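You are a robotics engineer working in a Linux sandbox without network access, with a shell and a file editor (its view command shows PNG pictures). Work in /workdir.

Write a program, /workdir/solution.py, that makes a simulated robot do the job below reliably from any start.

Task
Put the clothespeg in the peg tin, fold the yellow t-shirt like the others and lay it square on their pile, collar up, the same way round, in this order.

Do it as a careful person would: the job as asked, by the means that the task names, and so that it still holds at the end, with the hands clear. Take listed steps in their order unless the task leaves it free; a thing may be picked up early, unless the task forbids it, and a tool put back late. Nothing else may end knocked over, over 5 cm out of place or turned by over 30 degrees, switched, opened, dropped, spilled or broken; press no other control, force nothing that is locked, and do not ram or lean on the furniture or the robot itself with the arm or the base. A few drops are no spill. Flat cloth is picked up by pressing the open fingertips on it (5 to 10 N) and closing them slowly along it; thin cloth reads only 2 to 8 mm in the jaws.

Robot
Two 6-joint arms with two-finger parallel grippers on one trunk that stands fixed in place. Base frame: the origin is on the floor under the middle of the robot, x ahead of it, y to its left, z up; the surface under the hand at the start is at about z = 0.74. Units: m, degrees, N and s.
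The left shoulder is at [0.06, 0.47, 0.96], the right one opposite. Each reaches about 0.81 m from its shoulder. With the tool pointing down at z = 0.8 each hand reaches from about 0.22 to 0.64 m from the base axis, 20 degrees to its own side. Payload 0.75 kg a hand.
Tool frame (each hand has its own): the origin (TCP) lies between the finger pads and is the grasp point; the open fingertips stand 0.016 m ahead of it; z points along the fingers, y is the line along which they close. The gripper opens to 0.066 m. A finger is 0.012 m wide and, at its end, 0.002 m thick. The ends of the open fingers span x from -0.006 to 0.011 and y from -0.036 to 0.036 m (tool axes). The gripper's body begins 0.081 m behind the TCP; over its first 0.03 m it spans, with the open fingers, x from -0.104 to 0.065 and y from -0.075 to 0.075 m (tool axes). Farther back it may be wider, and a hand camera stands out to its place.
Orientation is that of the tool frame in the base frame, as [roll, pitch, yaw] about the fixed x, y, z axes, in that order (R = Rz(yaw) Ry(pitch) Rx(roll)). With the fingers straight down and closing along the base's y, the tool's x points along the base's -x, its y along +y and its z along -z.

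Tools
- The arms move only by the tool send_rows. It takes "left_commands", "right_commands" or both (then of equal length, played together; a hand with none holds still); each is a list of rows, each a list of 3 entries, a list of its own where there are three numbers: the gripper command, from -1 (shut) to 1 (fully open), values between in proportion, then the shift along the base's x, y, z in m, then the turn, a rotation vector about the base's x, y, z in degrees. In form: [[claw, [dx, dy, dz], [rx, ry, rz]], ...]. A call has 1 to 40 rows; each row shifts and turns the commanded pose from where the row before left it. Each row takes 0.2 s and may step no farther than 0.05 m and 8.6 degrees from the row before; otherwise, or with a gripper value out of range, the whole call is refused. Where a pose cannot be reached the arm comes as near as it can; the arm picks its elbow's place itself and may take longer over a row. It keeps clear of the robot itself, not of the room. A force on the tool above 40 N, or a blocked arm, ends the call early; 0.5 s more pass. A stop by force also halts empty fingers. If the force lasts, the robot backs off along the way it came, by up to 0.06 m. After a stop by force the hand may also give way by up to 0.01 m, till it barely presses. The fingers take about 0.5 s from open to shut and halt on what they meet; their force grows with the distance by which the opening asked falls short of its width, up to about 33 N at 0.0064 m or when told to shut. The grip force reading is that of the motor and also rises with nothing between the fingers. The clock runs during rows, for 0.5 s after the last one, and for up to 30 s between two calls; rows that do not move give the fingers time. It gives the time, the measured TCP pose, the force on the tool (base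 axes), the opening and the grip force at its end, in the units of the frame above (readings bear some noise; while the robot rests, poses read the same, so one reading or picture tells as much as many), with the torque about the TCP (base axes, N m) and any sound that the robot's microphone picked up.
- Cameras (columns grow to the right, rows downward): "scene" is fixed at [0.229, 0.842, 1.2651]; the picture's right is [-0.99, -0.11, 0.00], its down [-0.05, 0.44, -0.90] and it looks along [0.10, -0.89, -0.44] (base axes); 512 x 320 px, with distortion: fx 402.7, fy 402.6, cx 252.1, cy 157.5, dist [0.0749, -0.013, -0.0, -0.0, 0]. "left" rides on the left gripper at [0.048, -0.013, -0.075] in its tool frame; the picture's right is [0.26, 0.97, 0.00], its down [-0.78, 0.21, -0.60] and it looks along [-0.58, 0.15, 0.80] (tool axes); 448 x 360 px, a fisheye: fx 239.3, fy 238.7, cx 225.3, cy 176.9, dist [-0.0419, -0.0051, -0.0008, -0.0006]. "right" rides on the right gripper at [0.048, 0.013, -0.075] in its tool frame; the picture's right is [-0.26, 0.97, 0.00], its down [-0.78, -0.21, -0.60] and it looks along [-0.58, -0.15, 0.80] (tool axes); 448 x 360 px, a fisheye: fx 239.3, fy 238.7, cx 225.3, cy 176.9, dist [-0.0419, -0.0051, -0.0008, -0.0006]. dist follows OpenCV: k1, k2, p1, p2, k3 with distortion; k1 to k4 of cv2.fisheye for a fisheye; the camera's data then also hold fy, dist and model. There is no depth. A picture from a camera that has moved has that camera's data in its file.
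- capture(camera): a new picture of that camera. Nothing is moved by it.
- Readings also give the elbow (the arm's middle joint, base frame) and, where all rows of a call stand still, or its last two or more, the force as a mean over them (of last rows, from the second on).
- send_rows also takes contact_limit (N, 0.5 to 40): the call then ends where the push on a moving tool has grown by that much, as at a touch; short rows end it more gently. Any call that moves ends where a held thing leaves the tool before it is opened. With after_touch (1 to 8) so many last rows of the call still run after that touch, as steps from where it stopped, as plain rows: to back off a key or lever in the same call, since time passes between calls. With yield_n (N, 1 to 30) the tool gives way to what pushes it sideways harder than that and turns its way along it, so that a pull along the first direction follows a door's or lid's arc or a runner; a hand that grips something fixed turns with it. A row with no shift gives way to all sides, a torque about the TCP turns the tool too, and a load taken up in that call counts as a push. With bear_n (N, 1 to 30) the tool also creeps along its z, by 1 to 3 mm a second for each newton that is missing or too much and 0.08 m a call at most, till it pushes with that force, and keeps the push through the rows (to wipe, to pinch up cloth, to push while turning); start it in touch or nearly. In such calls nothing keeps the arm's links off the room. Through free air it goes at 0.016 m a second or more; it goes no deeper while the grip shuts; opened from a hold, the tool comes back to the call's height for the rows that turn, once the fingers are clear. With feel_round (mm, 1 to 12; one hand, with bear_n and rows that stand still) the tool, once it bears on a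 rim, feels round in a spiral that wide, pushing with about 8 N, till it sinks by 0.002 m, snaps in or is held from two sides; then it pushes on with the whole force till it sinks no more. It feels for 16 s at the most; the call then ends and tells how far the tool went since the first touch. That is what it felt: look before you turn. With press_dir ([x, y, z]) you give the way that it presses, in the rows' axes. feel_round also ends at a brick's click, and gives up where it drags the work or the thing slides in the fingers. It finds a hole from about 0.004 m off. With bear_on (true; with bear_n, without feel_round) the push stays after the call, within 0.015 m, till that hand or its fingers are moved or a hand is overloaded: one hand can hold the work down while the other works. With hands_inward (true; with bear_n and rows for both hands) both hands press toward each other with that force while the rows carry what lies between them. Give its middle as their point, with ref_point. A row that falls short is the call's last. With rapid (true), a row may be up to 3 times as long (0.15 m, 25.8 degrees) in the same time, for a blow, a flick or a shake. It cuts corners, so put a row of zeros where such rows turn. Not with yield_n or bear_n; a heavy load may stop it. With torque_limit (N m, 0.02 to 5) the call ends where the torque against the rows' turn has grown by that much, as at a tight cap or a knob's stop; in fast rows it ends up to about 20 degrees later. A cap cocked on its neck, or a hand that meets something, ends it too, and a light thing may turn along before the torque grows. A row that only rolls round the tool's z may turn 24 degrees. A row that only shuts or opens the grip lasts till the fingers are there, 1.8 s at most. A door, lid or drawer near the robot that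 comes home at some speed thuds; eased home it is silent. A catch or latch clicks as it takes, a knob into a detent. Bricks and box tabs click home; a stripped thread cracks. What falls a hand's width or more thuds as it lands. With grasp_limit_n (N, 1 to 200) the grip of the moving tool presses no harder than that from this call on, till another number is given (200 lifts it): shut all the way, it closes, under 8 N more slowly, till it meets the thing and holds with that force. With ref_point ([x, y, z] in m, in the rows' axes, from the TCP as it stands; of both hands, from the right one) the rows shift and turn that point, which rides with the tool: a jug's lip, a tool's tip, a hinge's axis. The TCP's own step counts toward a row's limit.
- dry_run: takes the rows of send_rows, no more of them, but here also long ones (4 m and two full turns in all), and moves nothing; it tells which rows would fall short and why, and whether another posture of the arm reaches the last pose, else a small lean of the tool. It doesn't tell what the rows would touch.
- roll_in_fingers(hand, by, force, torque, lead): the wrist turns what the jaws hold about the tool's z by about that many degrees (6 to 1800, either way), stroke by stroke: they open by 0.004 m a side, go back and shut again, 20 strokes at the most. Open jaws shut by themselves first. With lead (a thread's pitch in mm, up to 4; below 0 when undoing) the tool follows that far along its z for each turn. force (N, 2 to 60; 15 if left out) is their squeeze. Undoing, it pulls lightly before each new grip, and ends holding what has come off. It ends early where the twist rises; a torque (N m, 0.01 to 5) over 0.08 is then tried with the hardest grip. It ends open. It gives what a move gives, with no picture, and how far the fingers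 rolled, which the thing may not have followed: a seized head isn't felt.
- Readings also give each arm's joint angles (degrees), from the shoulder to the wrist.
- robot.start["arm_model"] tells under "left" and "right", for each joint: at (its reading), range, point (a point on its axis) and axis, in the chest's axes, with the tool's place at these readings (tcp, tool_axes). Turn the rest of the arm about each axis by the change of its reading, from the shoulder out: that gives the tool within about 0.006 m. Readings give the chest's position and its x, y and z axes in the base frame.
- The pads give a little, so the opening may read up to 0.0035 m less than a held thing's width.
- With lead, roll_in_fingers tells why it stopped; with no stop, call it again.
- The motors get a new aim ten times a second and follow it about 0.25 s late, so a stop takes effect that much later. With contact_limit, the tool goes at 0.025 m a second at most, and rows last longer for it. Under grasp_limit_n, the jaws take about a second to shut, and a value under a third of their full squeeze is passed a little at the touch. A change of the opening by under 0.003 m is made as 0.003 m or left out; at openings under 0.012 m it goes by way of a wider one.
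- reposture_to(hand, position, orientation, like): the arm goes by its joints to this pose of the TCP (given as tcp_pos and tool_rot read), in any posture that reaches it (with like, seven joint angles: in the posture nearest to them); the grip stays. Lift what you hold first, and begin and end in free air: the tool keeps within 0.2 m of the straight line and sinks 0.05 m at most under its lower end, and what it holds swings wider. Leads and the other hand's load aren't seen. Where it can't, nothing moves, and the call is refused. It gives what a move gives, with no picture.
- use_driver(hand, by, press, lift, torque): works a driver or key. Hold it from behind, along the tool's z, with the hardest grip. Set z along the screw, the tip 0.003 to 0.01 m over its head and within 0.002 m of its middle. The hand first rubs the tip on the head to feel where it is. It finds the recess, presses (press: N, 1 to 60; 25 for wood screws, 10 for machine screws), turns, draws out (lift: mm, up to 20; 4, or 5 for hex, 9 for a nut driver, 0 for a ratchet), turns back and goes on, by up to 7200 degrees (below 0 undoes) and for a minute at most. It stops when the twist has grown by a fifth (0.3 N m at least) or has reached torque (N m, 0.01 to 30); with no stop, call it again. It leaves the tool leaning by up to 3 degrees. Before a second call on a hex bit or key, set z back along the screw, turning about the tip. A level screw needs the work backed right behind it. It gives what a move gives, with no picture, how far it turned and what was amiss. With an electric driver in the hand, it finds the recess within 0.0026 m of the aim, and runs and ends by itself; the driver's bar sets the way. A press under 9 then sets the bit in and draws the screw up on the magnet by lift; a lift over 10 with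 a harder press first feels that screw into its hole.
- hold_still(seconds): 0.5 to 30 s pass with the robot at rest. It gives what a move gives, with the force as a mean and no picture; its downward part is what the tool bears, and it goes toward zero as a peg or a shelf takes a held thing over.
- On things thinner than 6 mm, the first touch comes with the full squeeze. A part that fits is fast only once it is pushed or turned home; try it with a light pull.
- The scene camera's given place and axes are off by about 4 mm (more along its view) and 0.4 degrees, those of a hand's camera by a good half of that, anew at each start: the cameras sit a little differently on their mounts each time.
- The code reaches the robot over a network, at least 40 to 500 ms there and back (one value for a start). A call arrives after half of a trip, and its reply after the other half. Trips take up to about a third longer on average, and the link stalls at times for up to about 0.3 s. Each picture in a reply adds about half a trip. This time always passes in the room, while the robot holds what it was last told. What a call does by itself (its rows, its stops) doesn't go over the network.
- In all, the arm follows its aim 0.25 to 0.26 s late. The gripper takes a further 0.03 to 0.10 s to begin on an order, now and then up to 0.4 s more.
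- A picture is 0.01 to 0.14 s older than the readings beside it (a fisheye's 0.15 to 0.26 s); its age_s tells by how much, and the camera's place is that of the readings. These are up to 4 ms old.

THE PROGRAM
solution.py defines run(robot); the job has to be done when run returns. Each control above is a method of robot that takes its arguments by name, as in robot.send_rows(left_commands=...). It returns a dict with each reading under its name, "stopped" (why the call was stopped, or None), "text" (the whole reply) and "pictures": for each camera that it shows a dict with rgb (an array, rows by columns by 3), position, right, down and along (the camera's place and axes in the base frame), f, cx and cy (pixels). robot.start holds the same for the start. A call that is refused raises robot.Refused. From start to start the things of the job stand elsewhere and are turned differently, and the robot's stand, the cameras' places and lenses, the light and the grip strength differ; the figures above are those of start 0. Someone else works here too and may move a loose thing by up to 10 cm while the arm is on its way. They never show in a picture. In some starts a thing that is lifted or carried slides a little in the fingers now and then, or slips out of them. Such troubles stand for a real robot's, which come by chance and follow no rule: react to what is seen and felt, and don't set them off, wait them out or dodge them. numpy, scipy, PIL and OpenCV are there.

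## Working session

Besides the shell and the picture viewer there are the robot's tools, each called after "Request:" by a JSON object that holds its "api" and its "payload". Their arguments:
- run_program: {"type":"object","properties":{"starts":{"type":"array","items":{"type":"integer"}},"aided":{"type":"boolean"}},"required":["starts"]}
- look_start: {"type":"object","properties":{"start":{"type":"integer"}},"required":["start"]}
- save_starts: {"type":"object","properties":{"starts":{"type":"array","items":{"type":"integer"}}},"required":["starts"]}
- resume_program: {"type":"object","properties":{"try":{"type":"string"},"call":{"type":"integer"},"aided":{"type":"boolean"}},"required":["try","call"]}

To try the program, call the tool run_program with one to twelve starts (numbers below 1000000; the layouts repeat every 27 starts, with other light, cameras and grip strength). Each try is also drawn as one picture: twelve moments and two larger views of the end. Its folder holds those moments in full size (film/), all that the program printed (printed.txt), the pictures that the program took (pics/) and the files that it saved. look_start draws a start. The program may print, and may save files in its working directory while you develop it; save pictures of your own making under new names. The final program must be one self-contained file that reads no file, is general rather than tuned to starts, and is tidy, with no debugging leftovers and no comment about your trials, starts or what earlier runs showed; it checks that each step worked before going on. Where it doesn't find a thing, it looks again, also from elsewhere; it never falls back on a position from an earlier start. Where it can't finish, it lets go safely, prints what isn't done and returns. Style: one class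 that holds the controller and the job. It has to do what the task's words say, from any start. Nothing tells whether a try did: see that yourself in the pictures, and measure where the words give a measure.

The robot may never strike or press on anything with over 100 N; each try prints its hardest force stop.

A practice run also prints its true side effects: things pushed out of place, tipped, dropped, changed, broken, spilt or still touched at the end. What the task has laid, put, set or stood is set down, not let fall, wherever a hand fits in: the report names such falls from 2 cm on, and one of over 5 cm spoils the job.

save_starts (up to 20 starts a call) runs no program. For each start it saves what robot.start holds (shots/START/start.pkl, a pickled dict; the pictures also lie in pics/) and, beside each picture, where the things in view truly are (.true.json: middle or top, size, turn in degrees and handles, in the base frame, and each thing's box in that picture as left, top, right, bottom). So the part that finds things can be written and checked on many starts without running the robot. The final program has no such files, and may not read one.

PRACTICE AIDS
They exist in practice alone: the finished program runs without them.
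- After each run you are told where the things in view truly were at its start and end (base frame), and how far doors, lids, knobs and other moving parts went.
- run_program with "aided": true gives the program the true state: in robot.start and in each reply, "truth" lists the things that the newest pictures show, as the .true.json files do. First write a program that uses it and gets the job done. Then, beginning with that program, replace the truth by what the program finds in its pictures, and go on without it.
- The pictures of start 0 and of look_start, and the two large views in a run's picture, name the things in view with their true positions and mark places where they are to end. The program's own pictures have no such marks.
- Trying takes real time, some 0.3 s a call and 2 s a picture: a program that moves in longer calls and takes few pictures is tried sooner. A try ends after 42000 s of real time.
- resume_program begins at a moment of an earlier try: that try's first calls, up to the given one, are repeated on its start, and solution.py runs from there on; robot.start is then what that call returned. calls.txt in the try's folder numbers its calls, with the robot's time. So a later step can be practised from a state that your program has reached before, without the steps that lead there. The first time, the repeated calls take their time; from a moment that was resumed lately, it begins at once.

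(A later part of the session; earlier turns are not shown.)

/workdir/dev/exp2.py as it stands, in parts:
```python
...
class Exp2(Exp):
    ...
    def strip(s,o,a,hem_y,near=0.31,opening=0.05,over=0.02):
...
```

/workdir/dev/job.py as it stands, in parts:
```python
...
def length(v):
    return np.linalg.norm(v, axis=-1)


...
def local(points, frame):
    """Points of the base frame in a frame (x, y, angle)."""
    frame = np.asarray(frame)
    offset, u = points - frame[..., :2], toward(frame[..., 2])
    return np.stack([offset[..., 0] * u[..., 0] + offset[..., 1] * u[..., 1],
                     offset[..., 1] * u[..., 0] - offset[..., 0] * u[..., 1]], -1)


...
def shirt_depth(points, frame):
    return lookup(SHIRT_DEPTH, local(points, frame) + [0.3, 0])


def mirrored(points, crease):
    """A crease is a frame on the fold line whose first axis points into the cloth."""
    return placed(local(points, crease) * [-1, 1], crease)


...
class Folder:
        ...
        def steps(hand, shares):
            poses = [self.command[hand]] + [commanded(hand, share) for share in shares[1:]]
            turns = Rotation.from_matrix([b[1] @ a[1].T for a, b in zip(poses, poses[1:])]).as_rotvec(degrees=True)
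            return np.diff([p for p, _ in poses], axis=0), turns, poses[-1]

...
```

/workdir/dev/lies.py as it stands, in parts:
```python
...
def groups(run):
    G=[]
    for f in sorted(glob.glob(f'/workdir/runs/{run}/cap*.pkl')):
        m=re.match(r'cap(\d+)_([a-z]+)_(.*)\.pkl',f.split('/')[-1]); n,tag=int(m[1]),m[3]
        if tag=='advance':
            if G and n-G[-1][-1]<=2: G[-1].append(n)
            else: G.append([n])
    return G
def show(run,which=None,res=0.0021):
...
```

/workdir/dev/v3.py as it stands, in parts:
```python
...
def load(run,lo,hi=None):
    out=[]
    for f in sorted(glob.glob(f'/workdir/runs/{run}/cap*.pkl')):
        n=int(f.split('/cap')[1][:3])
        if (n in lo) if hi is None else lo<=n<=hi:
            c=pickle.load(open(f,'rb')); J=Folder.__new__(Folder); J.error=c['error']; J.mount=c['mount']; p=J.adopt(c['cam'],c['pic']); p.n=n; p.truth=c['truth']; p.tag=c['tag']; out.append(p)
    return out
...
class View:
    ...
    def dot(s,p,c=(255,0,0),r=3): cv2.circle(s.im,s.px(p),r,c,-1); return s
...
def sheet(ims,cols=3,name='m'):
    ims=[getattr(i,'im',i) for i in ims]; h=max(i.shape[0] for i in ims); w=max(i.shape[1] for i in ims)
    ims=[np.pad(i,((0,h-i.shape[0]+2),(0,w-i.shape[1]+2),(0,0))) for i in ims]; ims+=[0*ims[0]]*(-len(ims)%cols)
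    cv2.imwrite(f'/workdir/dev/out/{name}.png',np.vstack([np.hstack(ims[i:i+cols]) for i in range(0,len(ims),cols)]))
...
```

```bash
cd /workdir/dev; for r in ../runs/032_*; do echo $(basename $r) $(grep -E "^ +> (lay_flat|turn_over|reopen|spread_crosswise|halve|take_off|set_down|finish)|^ +! (lay_flat|turn_over|reopen|spread_crosswise|halve|read_halved)" $r/log.txt | awk '{print ($1=="!"?"!":"") $2}'); done; python3 steps.py $(cd ../runs; ls -d 032_*) | cut -c1-170
```

```text
032_start272 take_off lay_flat !lay_flat set_down reopen spread_crosswise lay_flat reopen spread_crosswise lay_flat reopen lay_flat !lay_flat set_down lay_flat turn_over lay_flat
032_start273 take_off reopen lay_flat turn_over lay_flat reopen lay_flat halve
032_start278 take_off lay_flat turn_over lay_flat reopen lay_flat turn_over lay_flat reopen spread_crosswise reopen
032_start279 take_off reopen spread_crosswise reopen lay_flat turn_over lay_flat halve
032_start281 take_off reopen reopen spread_crosswise reopen lay_flat turn_over lay_flat spread_crosswise lay_flat
032_start290 take_off reopen spread_crosswise reopen lay_flat turn_over lay_flat halve
032_start292 take_off lay_flat turn_over lay_flat reopen lay_flat turn_over lay_flat lay_flat halve
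032_start294 take_off reopen spread_crosswise reopen reopen spread_crosswise reopen spread_crosswise lay_flat turn_over lay_flat
032_start295 take_off reopen spread_crosswise reopen reopen spread_crosswise reopen spread_crosswise reopen
032_start300 take_off lay_flat turn_over lay_flat spread_crosswise lay_flat turn_over lay_flat halve
032_start305 take_off reopen lay_flat turn_over lay_flat reopen spread_crosswise lay_flat turn_over lay_flat !lay_flat !turn_over set_down reopen
032_start308 take_off spread_crosswise reopen spread_crosswise reopen spread_crosswise reopen spread_crosswise
== 032_start272
regain regain grasp_peg grasp_peg make_room 
#68 t=100 lift_heap open_out t t spread 
#106 t=159 ov0.90 lay_flat [#117 hoist the shirt slipped] lay_aside 
#121 t=186 ov0.34 take_end open_out t spread 
#147 t=225 ov0.94 noSh spread_crosswise spread 
#163 t=249 ov0.92 lay_flat 
#177 t=273 ov0.91 noSh noHold take_end open_out t spread 
#203 t=314 ov0.89 noSh spread_crosswise spread 
#221 t=339 ov0.90 lay_flat 
#235 t=363 ov0.85 noSh noHold take_end open_out t spread 
#261 t=403 ov0.89 lay_flat [#271 pinch stopped in row 1 (right hand): the held th] 
#272 t=420 regain regain ov0.90 open=F lay_flat 
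#290 t=450 ov0.93 open=T turn_over lay_flat 
end #318 t=498
== 032_start273
regain regain grasp_peg grasp_peg make_room 
#68 t=109 lift_heap open_out t t spread 
#106 t=168 ov0.70 take_end open_out t spread 
#133 t=210 ov0.92 lay_flat 
#147 t=234 ov0.92 turn_over lay_flat 
#177 t=287 ov0.86 noSh noHold take_end open_out t spread 
#203 t=329 ov0.90 lay_flat 
#217 t=353 ov0.90 open=T halvespan=0.259> 
end #237 t=385
== 032_start278
regain regain grasp_peg grasp_peg make_room 
#68 t=110 lift_heap open_out t t spread 
#106 t=177 ov0.93 lay_flat 
#120 t=203 ov0.88 open=T turn_over lay_flat 
#150 t=258 ov0.87 noHold noHold noHold take_end open_out t spread 
#178 t=302 ov0.93 lay_flat 
#192 t=328 ov0.79 turn_over lay_flat 
#222 t=388 ov0.79 noSh noHold take_end open_out t spread 
#249 t=430 ov0.83 noHold spread_crosswise spread 
#267 t=456 ov0.94 noSh take_end open_out t t 
end #290 t=494
== 032_start279
regain regain grasp_peg make_room 
#50 t=104 lift_heap open_out t t spread 
#89 t=183 ov0.65 take_end open_out t spread 
#115 t=235 ov0.94 noSh spread_crosswise spread 
#133 t=267 ov0.66 take_end open_out t spread 
#159 t=320 ov0.93 lay_flat 
#173 t=352 ov0.92 turn_over lay_flat 
#203 t=421 ov0.89 open=T halvespan=0.259> 
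end #223 t=464
== 032_start281
regain regain grasp_peg grasp_peg make_room 
#68 t=112 lift_heap open_out t t spread 
#107 t=177 ov0.94 noHold noHold take_end open_out t t spread 
#142 t=238 ov0.94 noSh noHold take_end open_out t spread 
#168 t=281 ov0.92 noSh spread_crosswise spread 
#186 t=307 ov0.57 take_end open_out t spread 
#214 t=352 ov0.92 lay_flat 
#228 t=377 ov0.80 open=T turn_over lay_flat 
#258 t=435 ov0.83 noSh spread_crosswise spread 
#276 t=463 ov0.93 lay_flat 
end #289 t=487
== 032_start290
regain regain grasp_peg grasp_peg make_room 
#68 t=99 lift_heap open_out t t spread 
#107 t=161 ov0.55 take_end open_out t spread 
#134 t=202 ov0.89 noSh spread_crosswise spread 
#152 t=226 ov0.66 take_end open_out t spread 
#180 t=268 ov0.95 lay_flat 
#194 t=293 ov0.87 turn_over lay_flat 
#224 t=345 ov0.92 open=T halvespan=0.259> 
end #244 t=381
== 032_start292
regain regain grasp_peg grasp_peg make_room 
#68 t=118 lift_heap open_out t t spread 
#106 t=185 ov0.93 lay_flat 
#120 t=212 ov0.90 open=T turn_over lay_flat 
#150 t=277 ov0.89 noSh noHold take_end open_out t spread 
#176 t=322 ov0.83 lay_flat 
#190 t=353 ov0.92 turn_over lay_flat 
#220 t=417 ov0.86 open=F lay_flat 
#234 t=443 ov0.87 open=T halvespan=0.259> 
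end #254 t=479
== 032_start294
regain regain grasp_peg make_room 
#50 t=90 lift_heap open_out t t spread 
#88 t=152 ov0.59 take_end open_out t spread 
#112 t=192 ov0.93 noSh spread_crosswise spread 
#129 t=218 ov0.67 take_end open_out t spread 
#156 t=262 ov0.53 take_end open_out t spread 
#183 t=306 ov0.90 noSh spread_crosswise spread 
#201 t=331 ov0.70 take_end open_out t spread 
#226 t=374 ov0.94 noSh spread_crosswise spread 
#244 t=402 ov0.94 lay_flat 
#258 t=428 ov0.93 open=T turn_over lay_flat 
end #286 t=480
== 032_start295
regain regain grasp_peg grasp_peg [#46 grasp_peg the grasp missed the peg] grasp_peg grasp_peg make_room 
#111 t=177 lift_heap open_out t t spread 
#150 t=245 ov0.65 take_end open_out t spread 
#175 t=286 ov0.93 noSh spread_crosswise spread 
#193 t=313 ov0.57 take_end open_out t spread 
#220 t=357 ov0.67 take_end open_out t spread 
#248 t=403 ov0.80 noSh spread_crosswise spread 
#266 t=429 ov0.91 noSh take_end open_out t spread 
#293 t=474 ov0.92 noSh spread_crosswise spread 
#311 t=501 ov0.61 take_end open_out t spread 
end #336 t=542
== 032_start300
regain regain grasp_peg grasp_peg make_room 
#68 t=106 lift_heap open_out t t spread 
#106 t=167 ov0.95 lay_flat 
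#120 t=191 ov0.89 open=T turn_over lay_flat 
#150 t=244 ov0.89 noSh spread_crosswise spread 
#168 t=270 ov0.93 lay_flat 
#182 t=294 ov0.88 turn_over lay_flat 
#212 t=347 ov0.93 open=T halvespan=0.259> 
end #232 t=380
== 032_start305
regain regain grasp_peg grasp_peg make_room 
#68 t=122 lift_heap open_out t t spread 
#106 t=188 ov0.75 noSh noHold take_end open_out t spread 
#132 t=234 ov0.90 lay_flat 
#146 t=261 ov0.81 open=T turn_over lay_flat 
#176 t=319 ov0.77 noSh noHold take_end open_out t spread 
#202 t=363 ov0.91 noSh spread_crosswise spread 
#219 t=390 ov0.79 lay_flat 
#233 t=416 ov0.78 turn_over lay_flat [#258 pinch stopped in row 4 (right hand): the force o] 
#259 t=464 regain regain ov0.69 take_end open_out t t 
end #291 t=522
== 032_start308
regain regain grasp_peg grasp_peg make_room 
#68 t=112 lift_heap open_out t t spread 
#107 t=178 ov0.76 noSh spread_crosswise spread 
#125 t=205 ov0.87 noSh take_end open_out t t t spread 
#170 t=282 ov0.75 noSh spread_crosswise spread 
#186 t=308 ov0.67 take_end open_out t spread 
#211 t=350 ov0.83 noSh spread_crosswise spread 
#228 t=375 ov0.87 noSh take_end open_out t spread 
#256 t=422 ov0.85 noSh spread_crosswise spread 
end #273 t=446
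```

```bash
cd /workdir/dev; python3 - <<'EOF'
from lies import *
ims=[]
for run,w in (('273',[179]),('278',[152,224]),('279',[205]),('281',[260]),('290',[226]),('292',[152,222]),('300',[152,214]),('305',[178]),('272',[179,237])):
    ims+=show('032_start'+run,w)
sheet(ims,4)
EOF
```

```text
(no output)
```

View /workdir/dev/out/m.png

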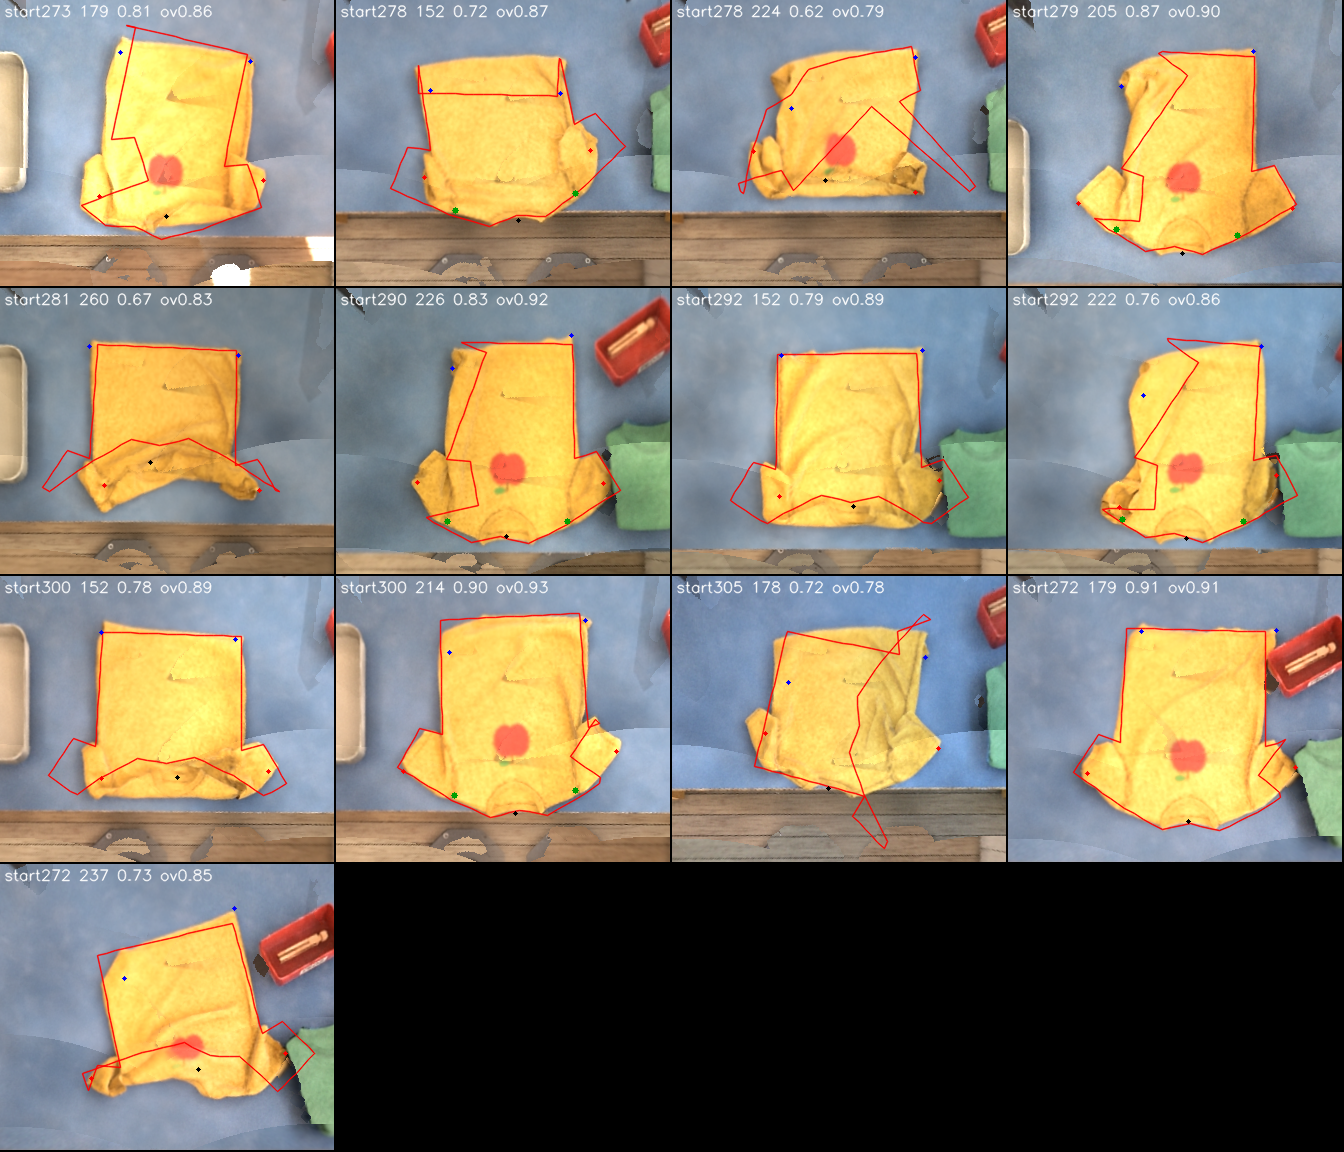

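```bash
cd /workdir/dev; cat > cross.py <<'EOF'
from lies import *
ims=[]
for run in sys.argv[1:]:
    log=open(f'/workdir/runs/{run}/log.txt').read().split('\n'); G=groups(run); n=0
    for i,l in enumerate(log):
        m=re.match(r'#(\d+)',l)
        if m: n=int(m[1])
        m=re.search(r'> pinch \[\{left:(\[.*?\]) right:(\[.*?\])\}.* 0.055',l)
        if m:
            before=[g for g in G if g[0]<=n+3][-1]; after=[g for g in G if g[0]>n+6]
            if not after: continue
            V=show(run,[before[0]],0.0026)[0]; V.dot(eval(m[1]),(255,0,255),4).dot(eval(m[2]),(255,0,255),4)
            ims+=[V,show(run,[after[0][0]],0.0026)[0]]
sheet(ims,6)
EOF
python3 cross.py 032_start272 032_start279 032_start281 032_start290 032_start294 032_start295 032_start308 032_start305 032_start300 032_start278
```

```text
(no output)
```

View /workdir/dev/out/m.png

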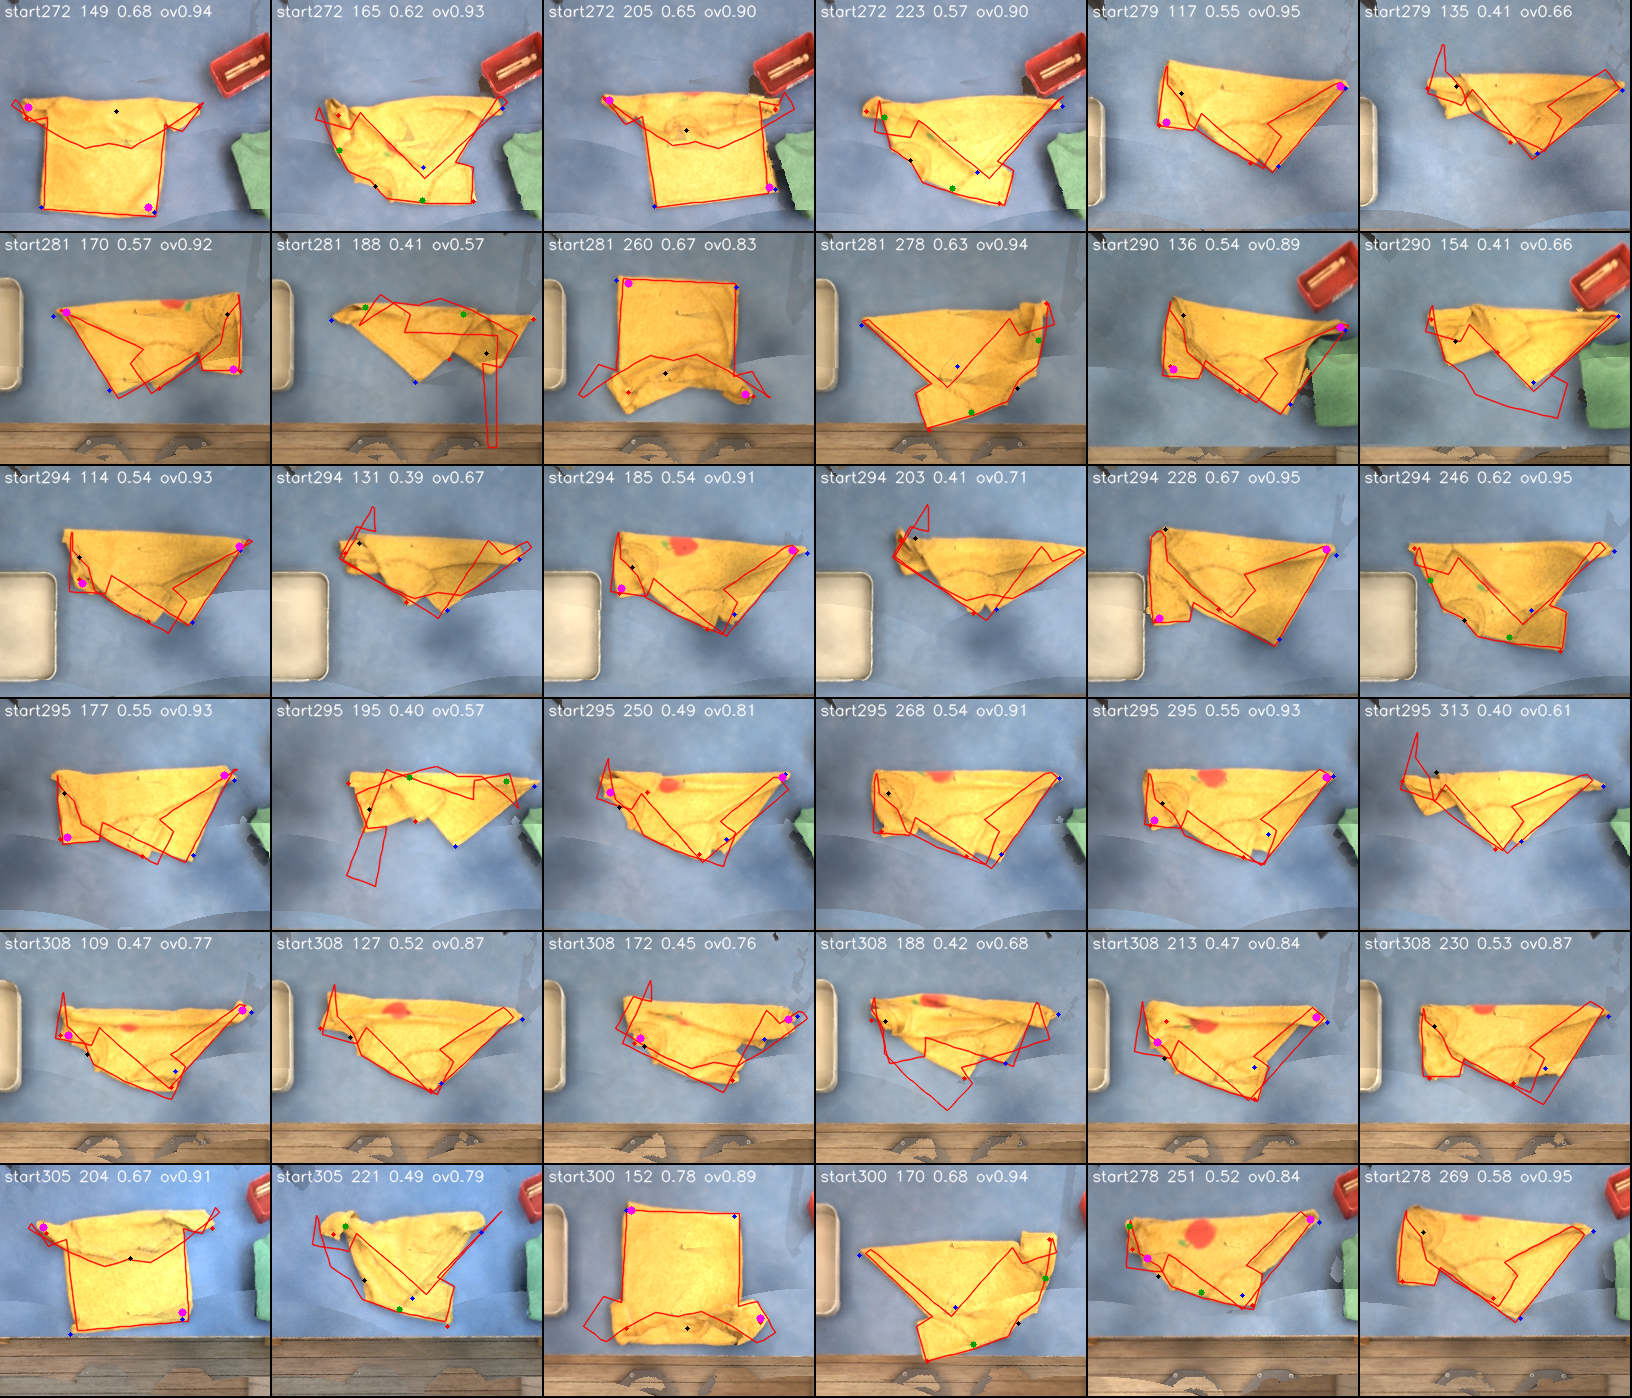

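```bash
cd /workdir/dev; cat > t_ends.py <<'EOF'
from lies import *
import collections
def truth(run,n):
    f=glob.glob(f'/workdir/runs/{run}/cap{n:03d}_*.pkl')[0]; return pickle.load(open(f,'rb'))['truth'].get('yellow t-shirt')
def kind(t,s):
    c=np.array(t['own_corners']+[t['neck']])[:,:2]; d=length(c-s); i=d.argmin()
    return ('H','H','S','S','N')[i]+('' if d[i]<0.045 else '?')
def lie_kind(t):
    c=np.array(t['own_corners']+[t['neck']]); far=[('H','H','S','S','N')[i] for i in range(5) if c[i,0]>c[:,0].max()-0.05]
    return '%s %.2f'%(''.join(far),t['lies_open'])
S=collections.defaultdict(list)
for f in sorted(glob.glob('/workdir/runs/0[23][0-9]_*/log.txt')):
    run=f.split('/')[-2]
    if run<'027': continue
    log=open(f).read().split('\n'); G=groups(run); n=0; steps=[]
    caps=sorted(int(x.split('/cap')[1][:3]) for x in glob.glob(f'/workdir/runs/{run}/cap*.pkl'))
    if not caps or not truth(run,caps[-1]): continue
    for i,l in enumerate(log):
        m=re.match(r'#(\d+)',l)
        if m: n=int(m[1])
        if l.strip()=='> advance': steps.append(dict(n=n,p=[],what=[]))
        if not steps: continue
        m=re.search(r'> pinch \[\{(\w+):(\[[^\]]*\])\}',l)
        if m:
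            c=[x for x in caps if x<=n+ (3 if not steps[-1]['p'] else 2)][-1]; steps[-1]['p'].append(kind(truth(run,c),eval(m[2])))
        m=re.match(r'\s+> (take_end|lift_heap|lay_flat|halve|spread)\b',l)
        if m: steps[-1]['what'].append(m[1])
    for a,b in zip(steps,steps[1:]):
        if a['what'][:1] in (['take_end'],['lift_heap']) and 'spread' in a['what']:
            c=[x for x in caps if x>b['n']][:4]
            if c and b['what']: S[a['what'][0]+' '+'-'.join(a['p'])].append((b['what'][0],lie_kind(truth(run,c[-1]))))
for k,v in sorted(S.items()):
    print(k,len(v),'->',' | '.join('%s:%s'%(a[:3],b) for a,b in sorted(v)))
EOF
python3 t_ends.py
```

```text
lift_heap H-N 8 -> spr:HHN 0.43 | spr:HN 0.55 | spr:HN 0.71 | spr:N 0.55 | tak:HN 0.43 | tak:HSN 0.35 | tak:HSN 0.38 | tak:HSN 0.38
lift_heap H-N? 3 -> lay:HS 0.52 | spr:H 0.52 | tak:HN 0.47
lift_heap H-S 8 -> lay:HS 0.58 | lay:HS 0.61 | lay:HS 0.71 | tak:HS 0.41 | tak:HS 0.73 | tak:HSS 0.41 | tak:HSS 0.42 | tak:SS 0.46
lift_heap H-S? 16 -> lay:H 0.55 | lay:HS 0.52 | lay:HS 0.54 | lay:HS 0.55 | lay:HS 0.56 | lay:HS 0.57 | lay:HS 0.57 | lay:HS 0.58 | lay:HS 0.60 | spr:H 0.47 | spr:HS 0.52 | spr:HS 0.53 | tak:HS 0.40 | tak:HS 0.53 | tak:HSS 0.39 | tak:HSS 0.43
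lift_heap H?-S-H? 1 -> lay:HS 0.51
lift_heap S-H 1 -> lay:S 0.61
take_end H-N 12 -> lay:HSN 0.44 | spr:HN 0.50 | spr:HN 0.54 | spr:HN 0.55 | spr:HN 0.56 | spr:HN 0.59 | spr:HN 0.63 | spr:N 0.67 | tak:HN 0.40 | tak:HN 0.54 | tak:HN 0.54 | tak:HN 0.57
take_end H-N? 14 -> lay:H 0.54 | lay:H 0.55 | spr:H 0.54 | spr:H 0.55 | spr:HN 0.54 | spr:HN 0.54 | spr:HN 0.55 | spr:HN 0.56 | spr:HN 0.58 | spr:HS 0.47 | spr:HS 0.49 | tak:H 0.48 | tak:HN 0.50 | tak:HN 0.57
take_end H-S 12 -> lay:HS 0.59 | lay:HS 0.62 | lay:HS 0.64 | lay:HS 0.68 | lay:S 0.61 | lay:S 0.63 | tak:HHS 0.18 | tak:HS 0.42 | tak:HS 0.70 | tak:HSN 0.39 | tak:HSN 0.41 | tak:HSS 0.43
take_end H-S-H 2 -> tak:HN 0.51 | tak:HS 0.57
take_end H-S? 1 -> lay:HS 0.55
take_end H?-N?-H 1 -> tak:H 0.47
take_end H?-S-H 1 -> lay:HS 0.71
take_end H?-S-H? 1 -> lay:HS 0.54
take_end N-H 5 -> spr:HN 0.55 | spr:HN 0.57 | tak:HN 0.53 | tak:HN 0.68 | tak:SN 0.21
take_end N?-H 3 -> spr:H 0.52 | spr:HN 0.54 | spr:HN 0.57
take_end N?-H?-N 1 -> tak:N 0.54
take_end S-H 9 -> lay:HHS 0.56 | lay:HS 0.49 | lay:HS 0.54 | lay:HS 0.55 | lay:HS 0.56 | lay:HS 0.57 | lay:HS 0.57 | lay:HS 0.63 | lay:HS 0.63
take_end S-H-S 3 -> lay:HS 0.65 | lay:S 0.59 | tak:H 0.60
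take_end S-S 14 -> spr:SS 0.65 | spr:SS 0.65 | spr:SS 0.65 | spr:SS 0.65 | spr:SS 0.66 | spr:SS 0.67 | spr:SS 0.67 | spr:SS 0.67 | spr:SS 0.67 | spr:SS 0.68 | spr:SS 0.69 | spr:SSN 0.64 | tak:SSN 0.72 | tak:SSN 0.72
take_end S-S? 2 -> lay:H 0.52 | spr:SS 0.65
take_end S-S?-H-N 1 -> spr:H 0.45
take_end S?-H 13 -> lay:H 0.51 | lay:H 0.53 | lay:HS 0.48 | lay:HS 0.48 | lay:HS 0.50 | lay:HS 0.52 | lay:HS 0.54 | lay:HS 0.55 | spr:H 0.52 | spr:HS 0.52 | tak:H 0.48 | tak:H 0.50 | tak:HS 0.68
take_end S?-S 1 -> spr:SSN 0.68
```

```bash
cd /workdir/dev; cat > t_dbl.py <<'EOF'
from lies import *
out=[]
for f in sorted(glob.glob('/workdir/runs/0[23][0-9]_*/log.txt')):
    run=f.split('/')[-2]
    if run<'028': continue
    log=open(f).read().split('\n'); lie=None; pend=None
    for l in log:
        m=re.search(r'read_lie <frame=(\[.*?\]) crease=(\[.*?\]).*overlap=([\d.]+)',l)
        if m: lie=(np.array(eval(m[1])),np.array(eval(m[2])),float(m[3]))
        m=re.match(r'\s+> (take_end|lay_flat|halve|lift_heap)',l)
        if m and pend: out.append((*pend,m[1])); pend=None
        m=re.search(r'> pinch \[\{left:(\[.*?\]) right:(\[.*?\])\}.* 0.055',l)
        if m:
            line=np.linspace(eval(m[1]),eval(m[2]),40); fr,cr,ov=lie
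            d=np.minimum(shirt_depth(line,fr),shirt_depth(mirrored(line,cr),fr))>0
            pend=(d.mean().round(2),ov,run,abs(local(line[[0,-1]],cr)[:,0]).round(2).tolist())
for o in sorted(out): print(*o)
EOF
python3 t_dbl.py
```

```text
0.0 0.834 029_start43 [0.42, 0.03] lay_flat
0.0 0.857 031_start254 [0.17, 0.17] lay_flat
0.0 0.87 029_start44 [0.15, 0.25] take_end
0.0 0.882 029_start34 [0.09, 0.23] lay_flat
0.0 0.893 032_start300 [0.34, 0.06] lay_flat
0.0 0.899 031_start254 [0.37, 0.04] take_end
0.0 0.939 029_start34 [0.28, 0.03] take_end
0.0 0.946 031_start268 [0.13, 0.29] take_end
0.02 0.953 030_start237 [0.27, 0.02] lay_flat
0.05 0.903 030_start230 [0.11, 0.25] take_end
0.22 0.785 031_start260 [0.23, 0.12] take_end
0.22 0.919 031_start251 [0.05, 0.27] lay_flat
0.25 0.924 029_start43 [0.28, 0.03] lay_flat
0.28 0.924 031_start268 [0.27, 0.05] lay_flat
0.28 0.948 032_start294 [0.23, 0.01] lay_flat
0.32 0.832 032_start281 [0.3, 0.01] lay_flat
0.35 0.924 028_start28 [0.02, 0.27] lay_flat
0.35 0.94 032_start272 [0.02, 0.28] lay_flat
0.4 0.899 029_start89 [0.02, 0.28] take_end
0.4 0.915 031_start267 [0.27, 0.02] lay_flat
0.42 0.879 031_start252 [0.03, 0.25] take_end
0.45 0.914 032_start305 [0.01, 0.27] lay_flat
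0.45 0.931 029_start34 [0.27, 0.01] lay_flat
0.48 0.896 032_start272 [0.01, 0.25] lay_flat
0.48 0.914 028_start31 [0.02, 0.24] lay_flat
0.5 0.923 029_start89 [0.01, 0.24] lay_flat
0.55 0.854 031_start269 [0.08, 0.22] take_end
0.57 0.886 029_start32 [0.16, 0.04] take_end
0.62 0.945 031_start260 [0.18, 0.03] lay_flat
0.68 0.893 028_start28 [0.12, 0.04] lay_flat
0.7 0.868 029_start45 [0.12, 0.04] take_end
0.7 0.9 031_start263 [0.19, 0.02] lay_flat
0.72 0.9 029_start65 [0.16, 0.02] take_end
0.72 0.909 030_start238 [0.13, 0.04] take_end
0.75 0.87 029_start32 [0.19, 0.03] take_end
0.75 0.891 032_start290 [0.18, 0.01] take_end
0.75 0.929 032_start295 [0.13, 0.02] take_end
0.78 0.875 030_start229 [0.07, 0.09] lay_flat
0.78 0.908 032_start294 [0.14, 0.02] take_end
0.78 0.921 029_start45 [0.09, 0.05] lay_flat
0.78 0.923 031_start252 [0.2, 0.01] take_end
0.78 0.946 032_start279 [0.16, 0.01] take_end
0.78 0.954 029_start37 [0.18, 0.02] take_end
0.8 0.907 029_start65 [0.18, 0.02] lay_flat
0.8 0.922 032_start281 [0.02, 0.2] take_end
0.82 0.768 032_start308 [0.12, 0.02] take_end
0.85 0.838 032_start278 [0.11, 0.02] take_end
0.85 0.867 031_start251 [0.1, 0.02] take_end
0.85 0.941 029_start65 [0.17, 0.01] take_end
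0.88 0.755 032_start308 [0.16, 0.03] take_end
0.88 0.837 032_start308 [0.11, 0.03] take_end
0.88 0.904 030_start229 [0.09, 0.03] take_end
0.88 0.932 032_start295 [0.17, 0.02] take_end
0.9 0.907 028_start31 [0.09, 0.02] take_end
0.9 0.917 029_start65 [0.1, 0.02] take_end
0.92 0.808 032_start295 [0.09, 0.01] take_end
0.92 0.932 032_start294 [0.14, 0.02] take_end
0.95 0.914 031_start265 [0.01, 0.1] take_end
```

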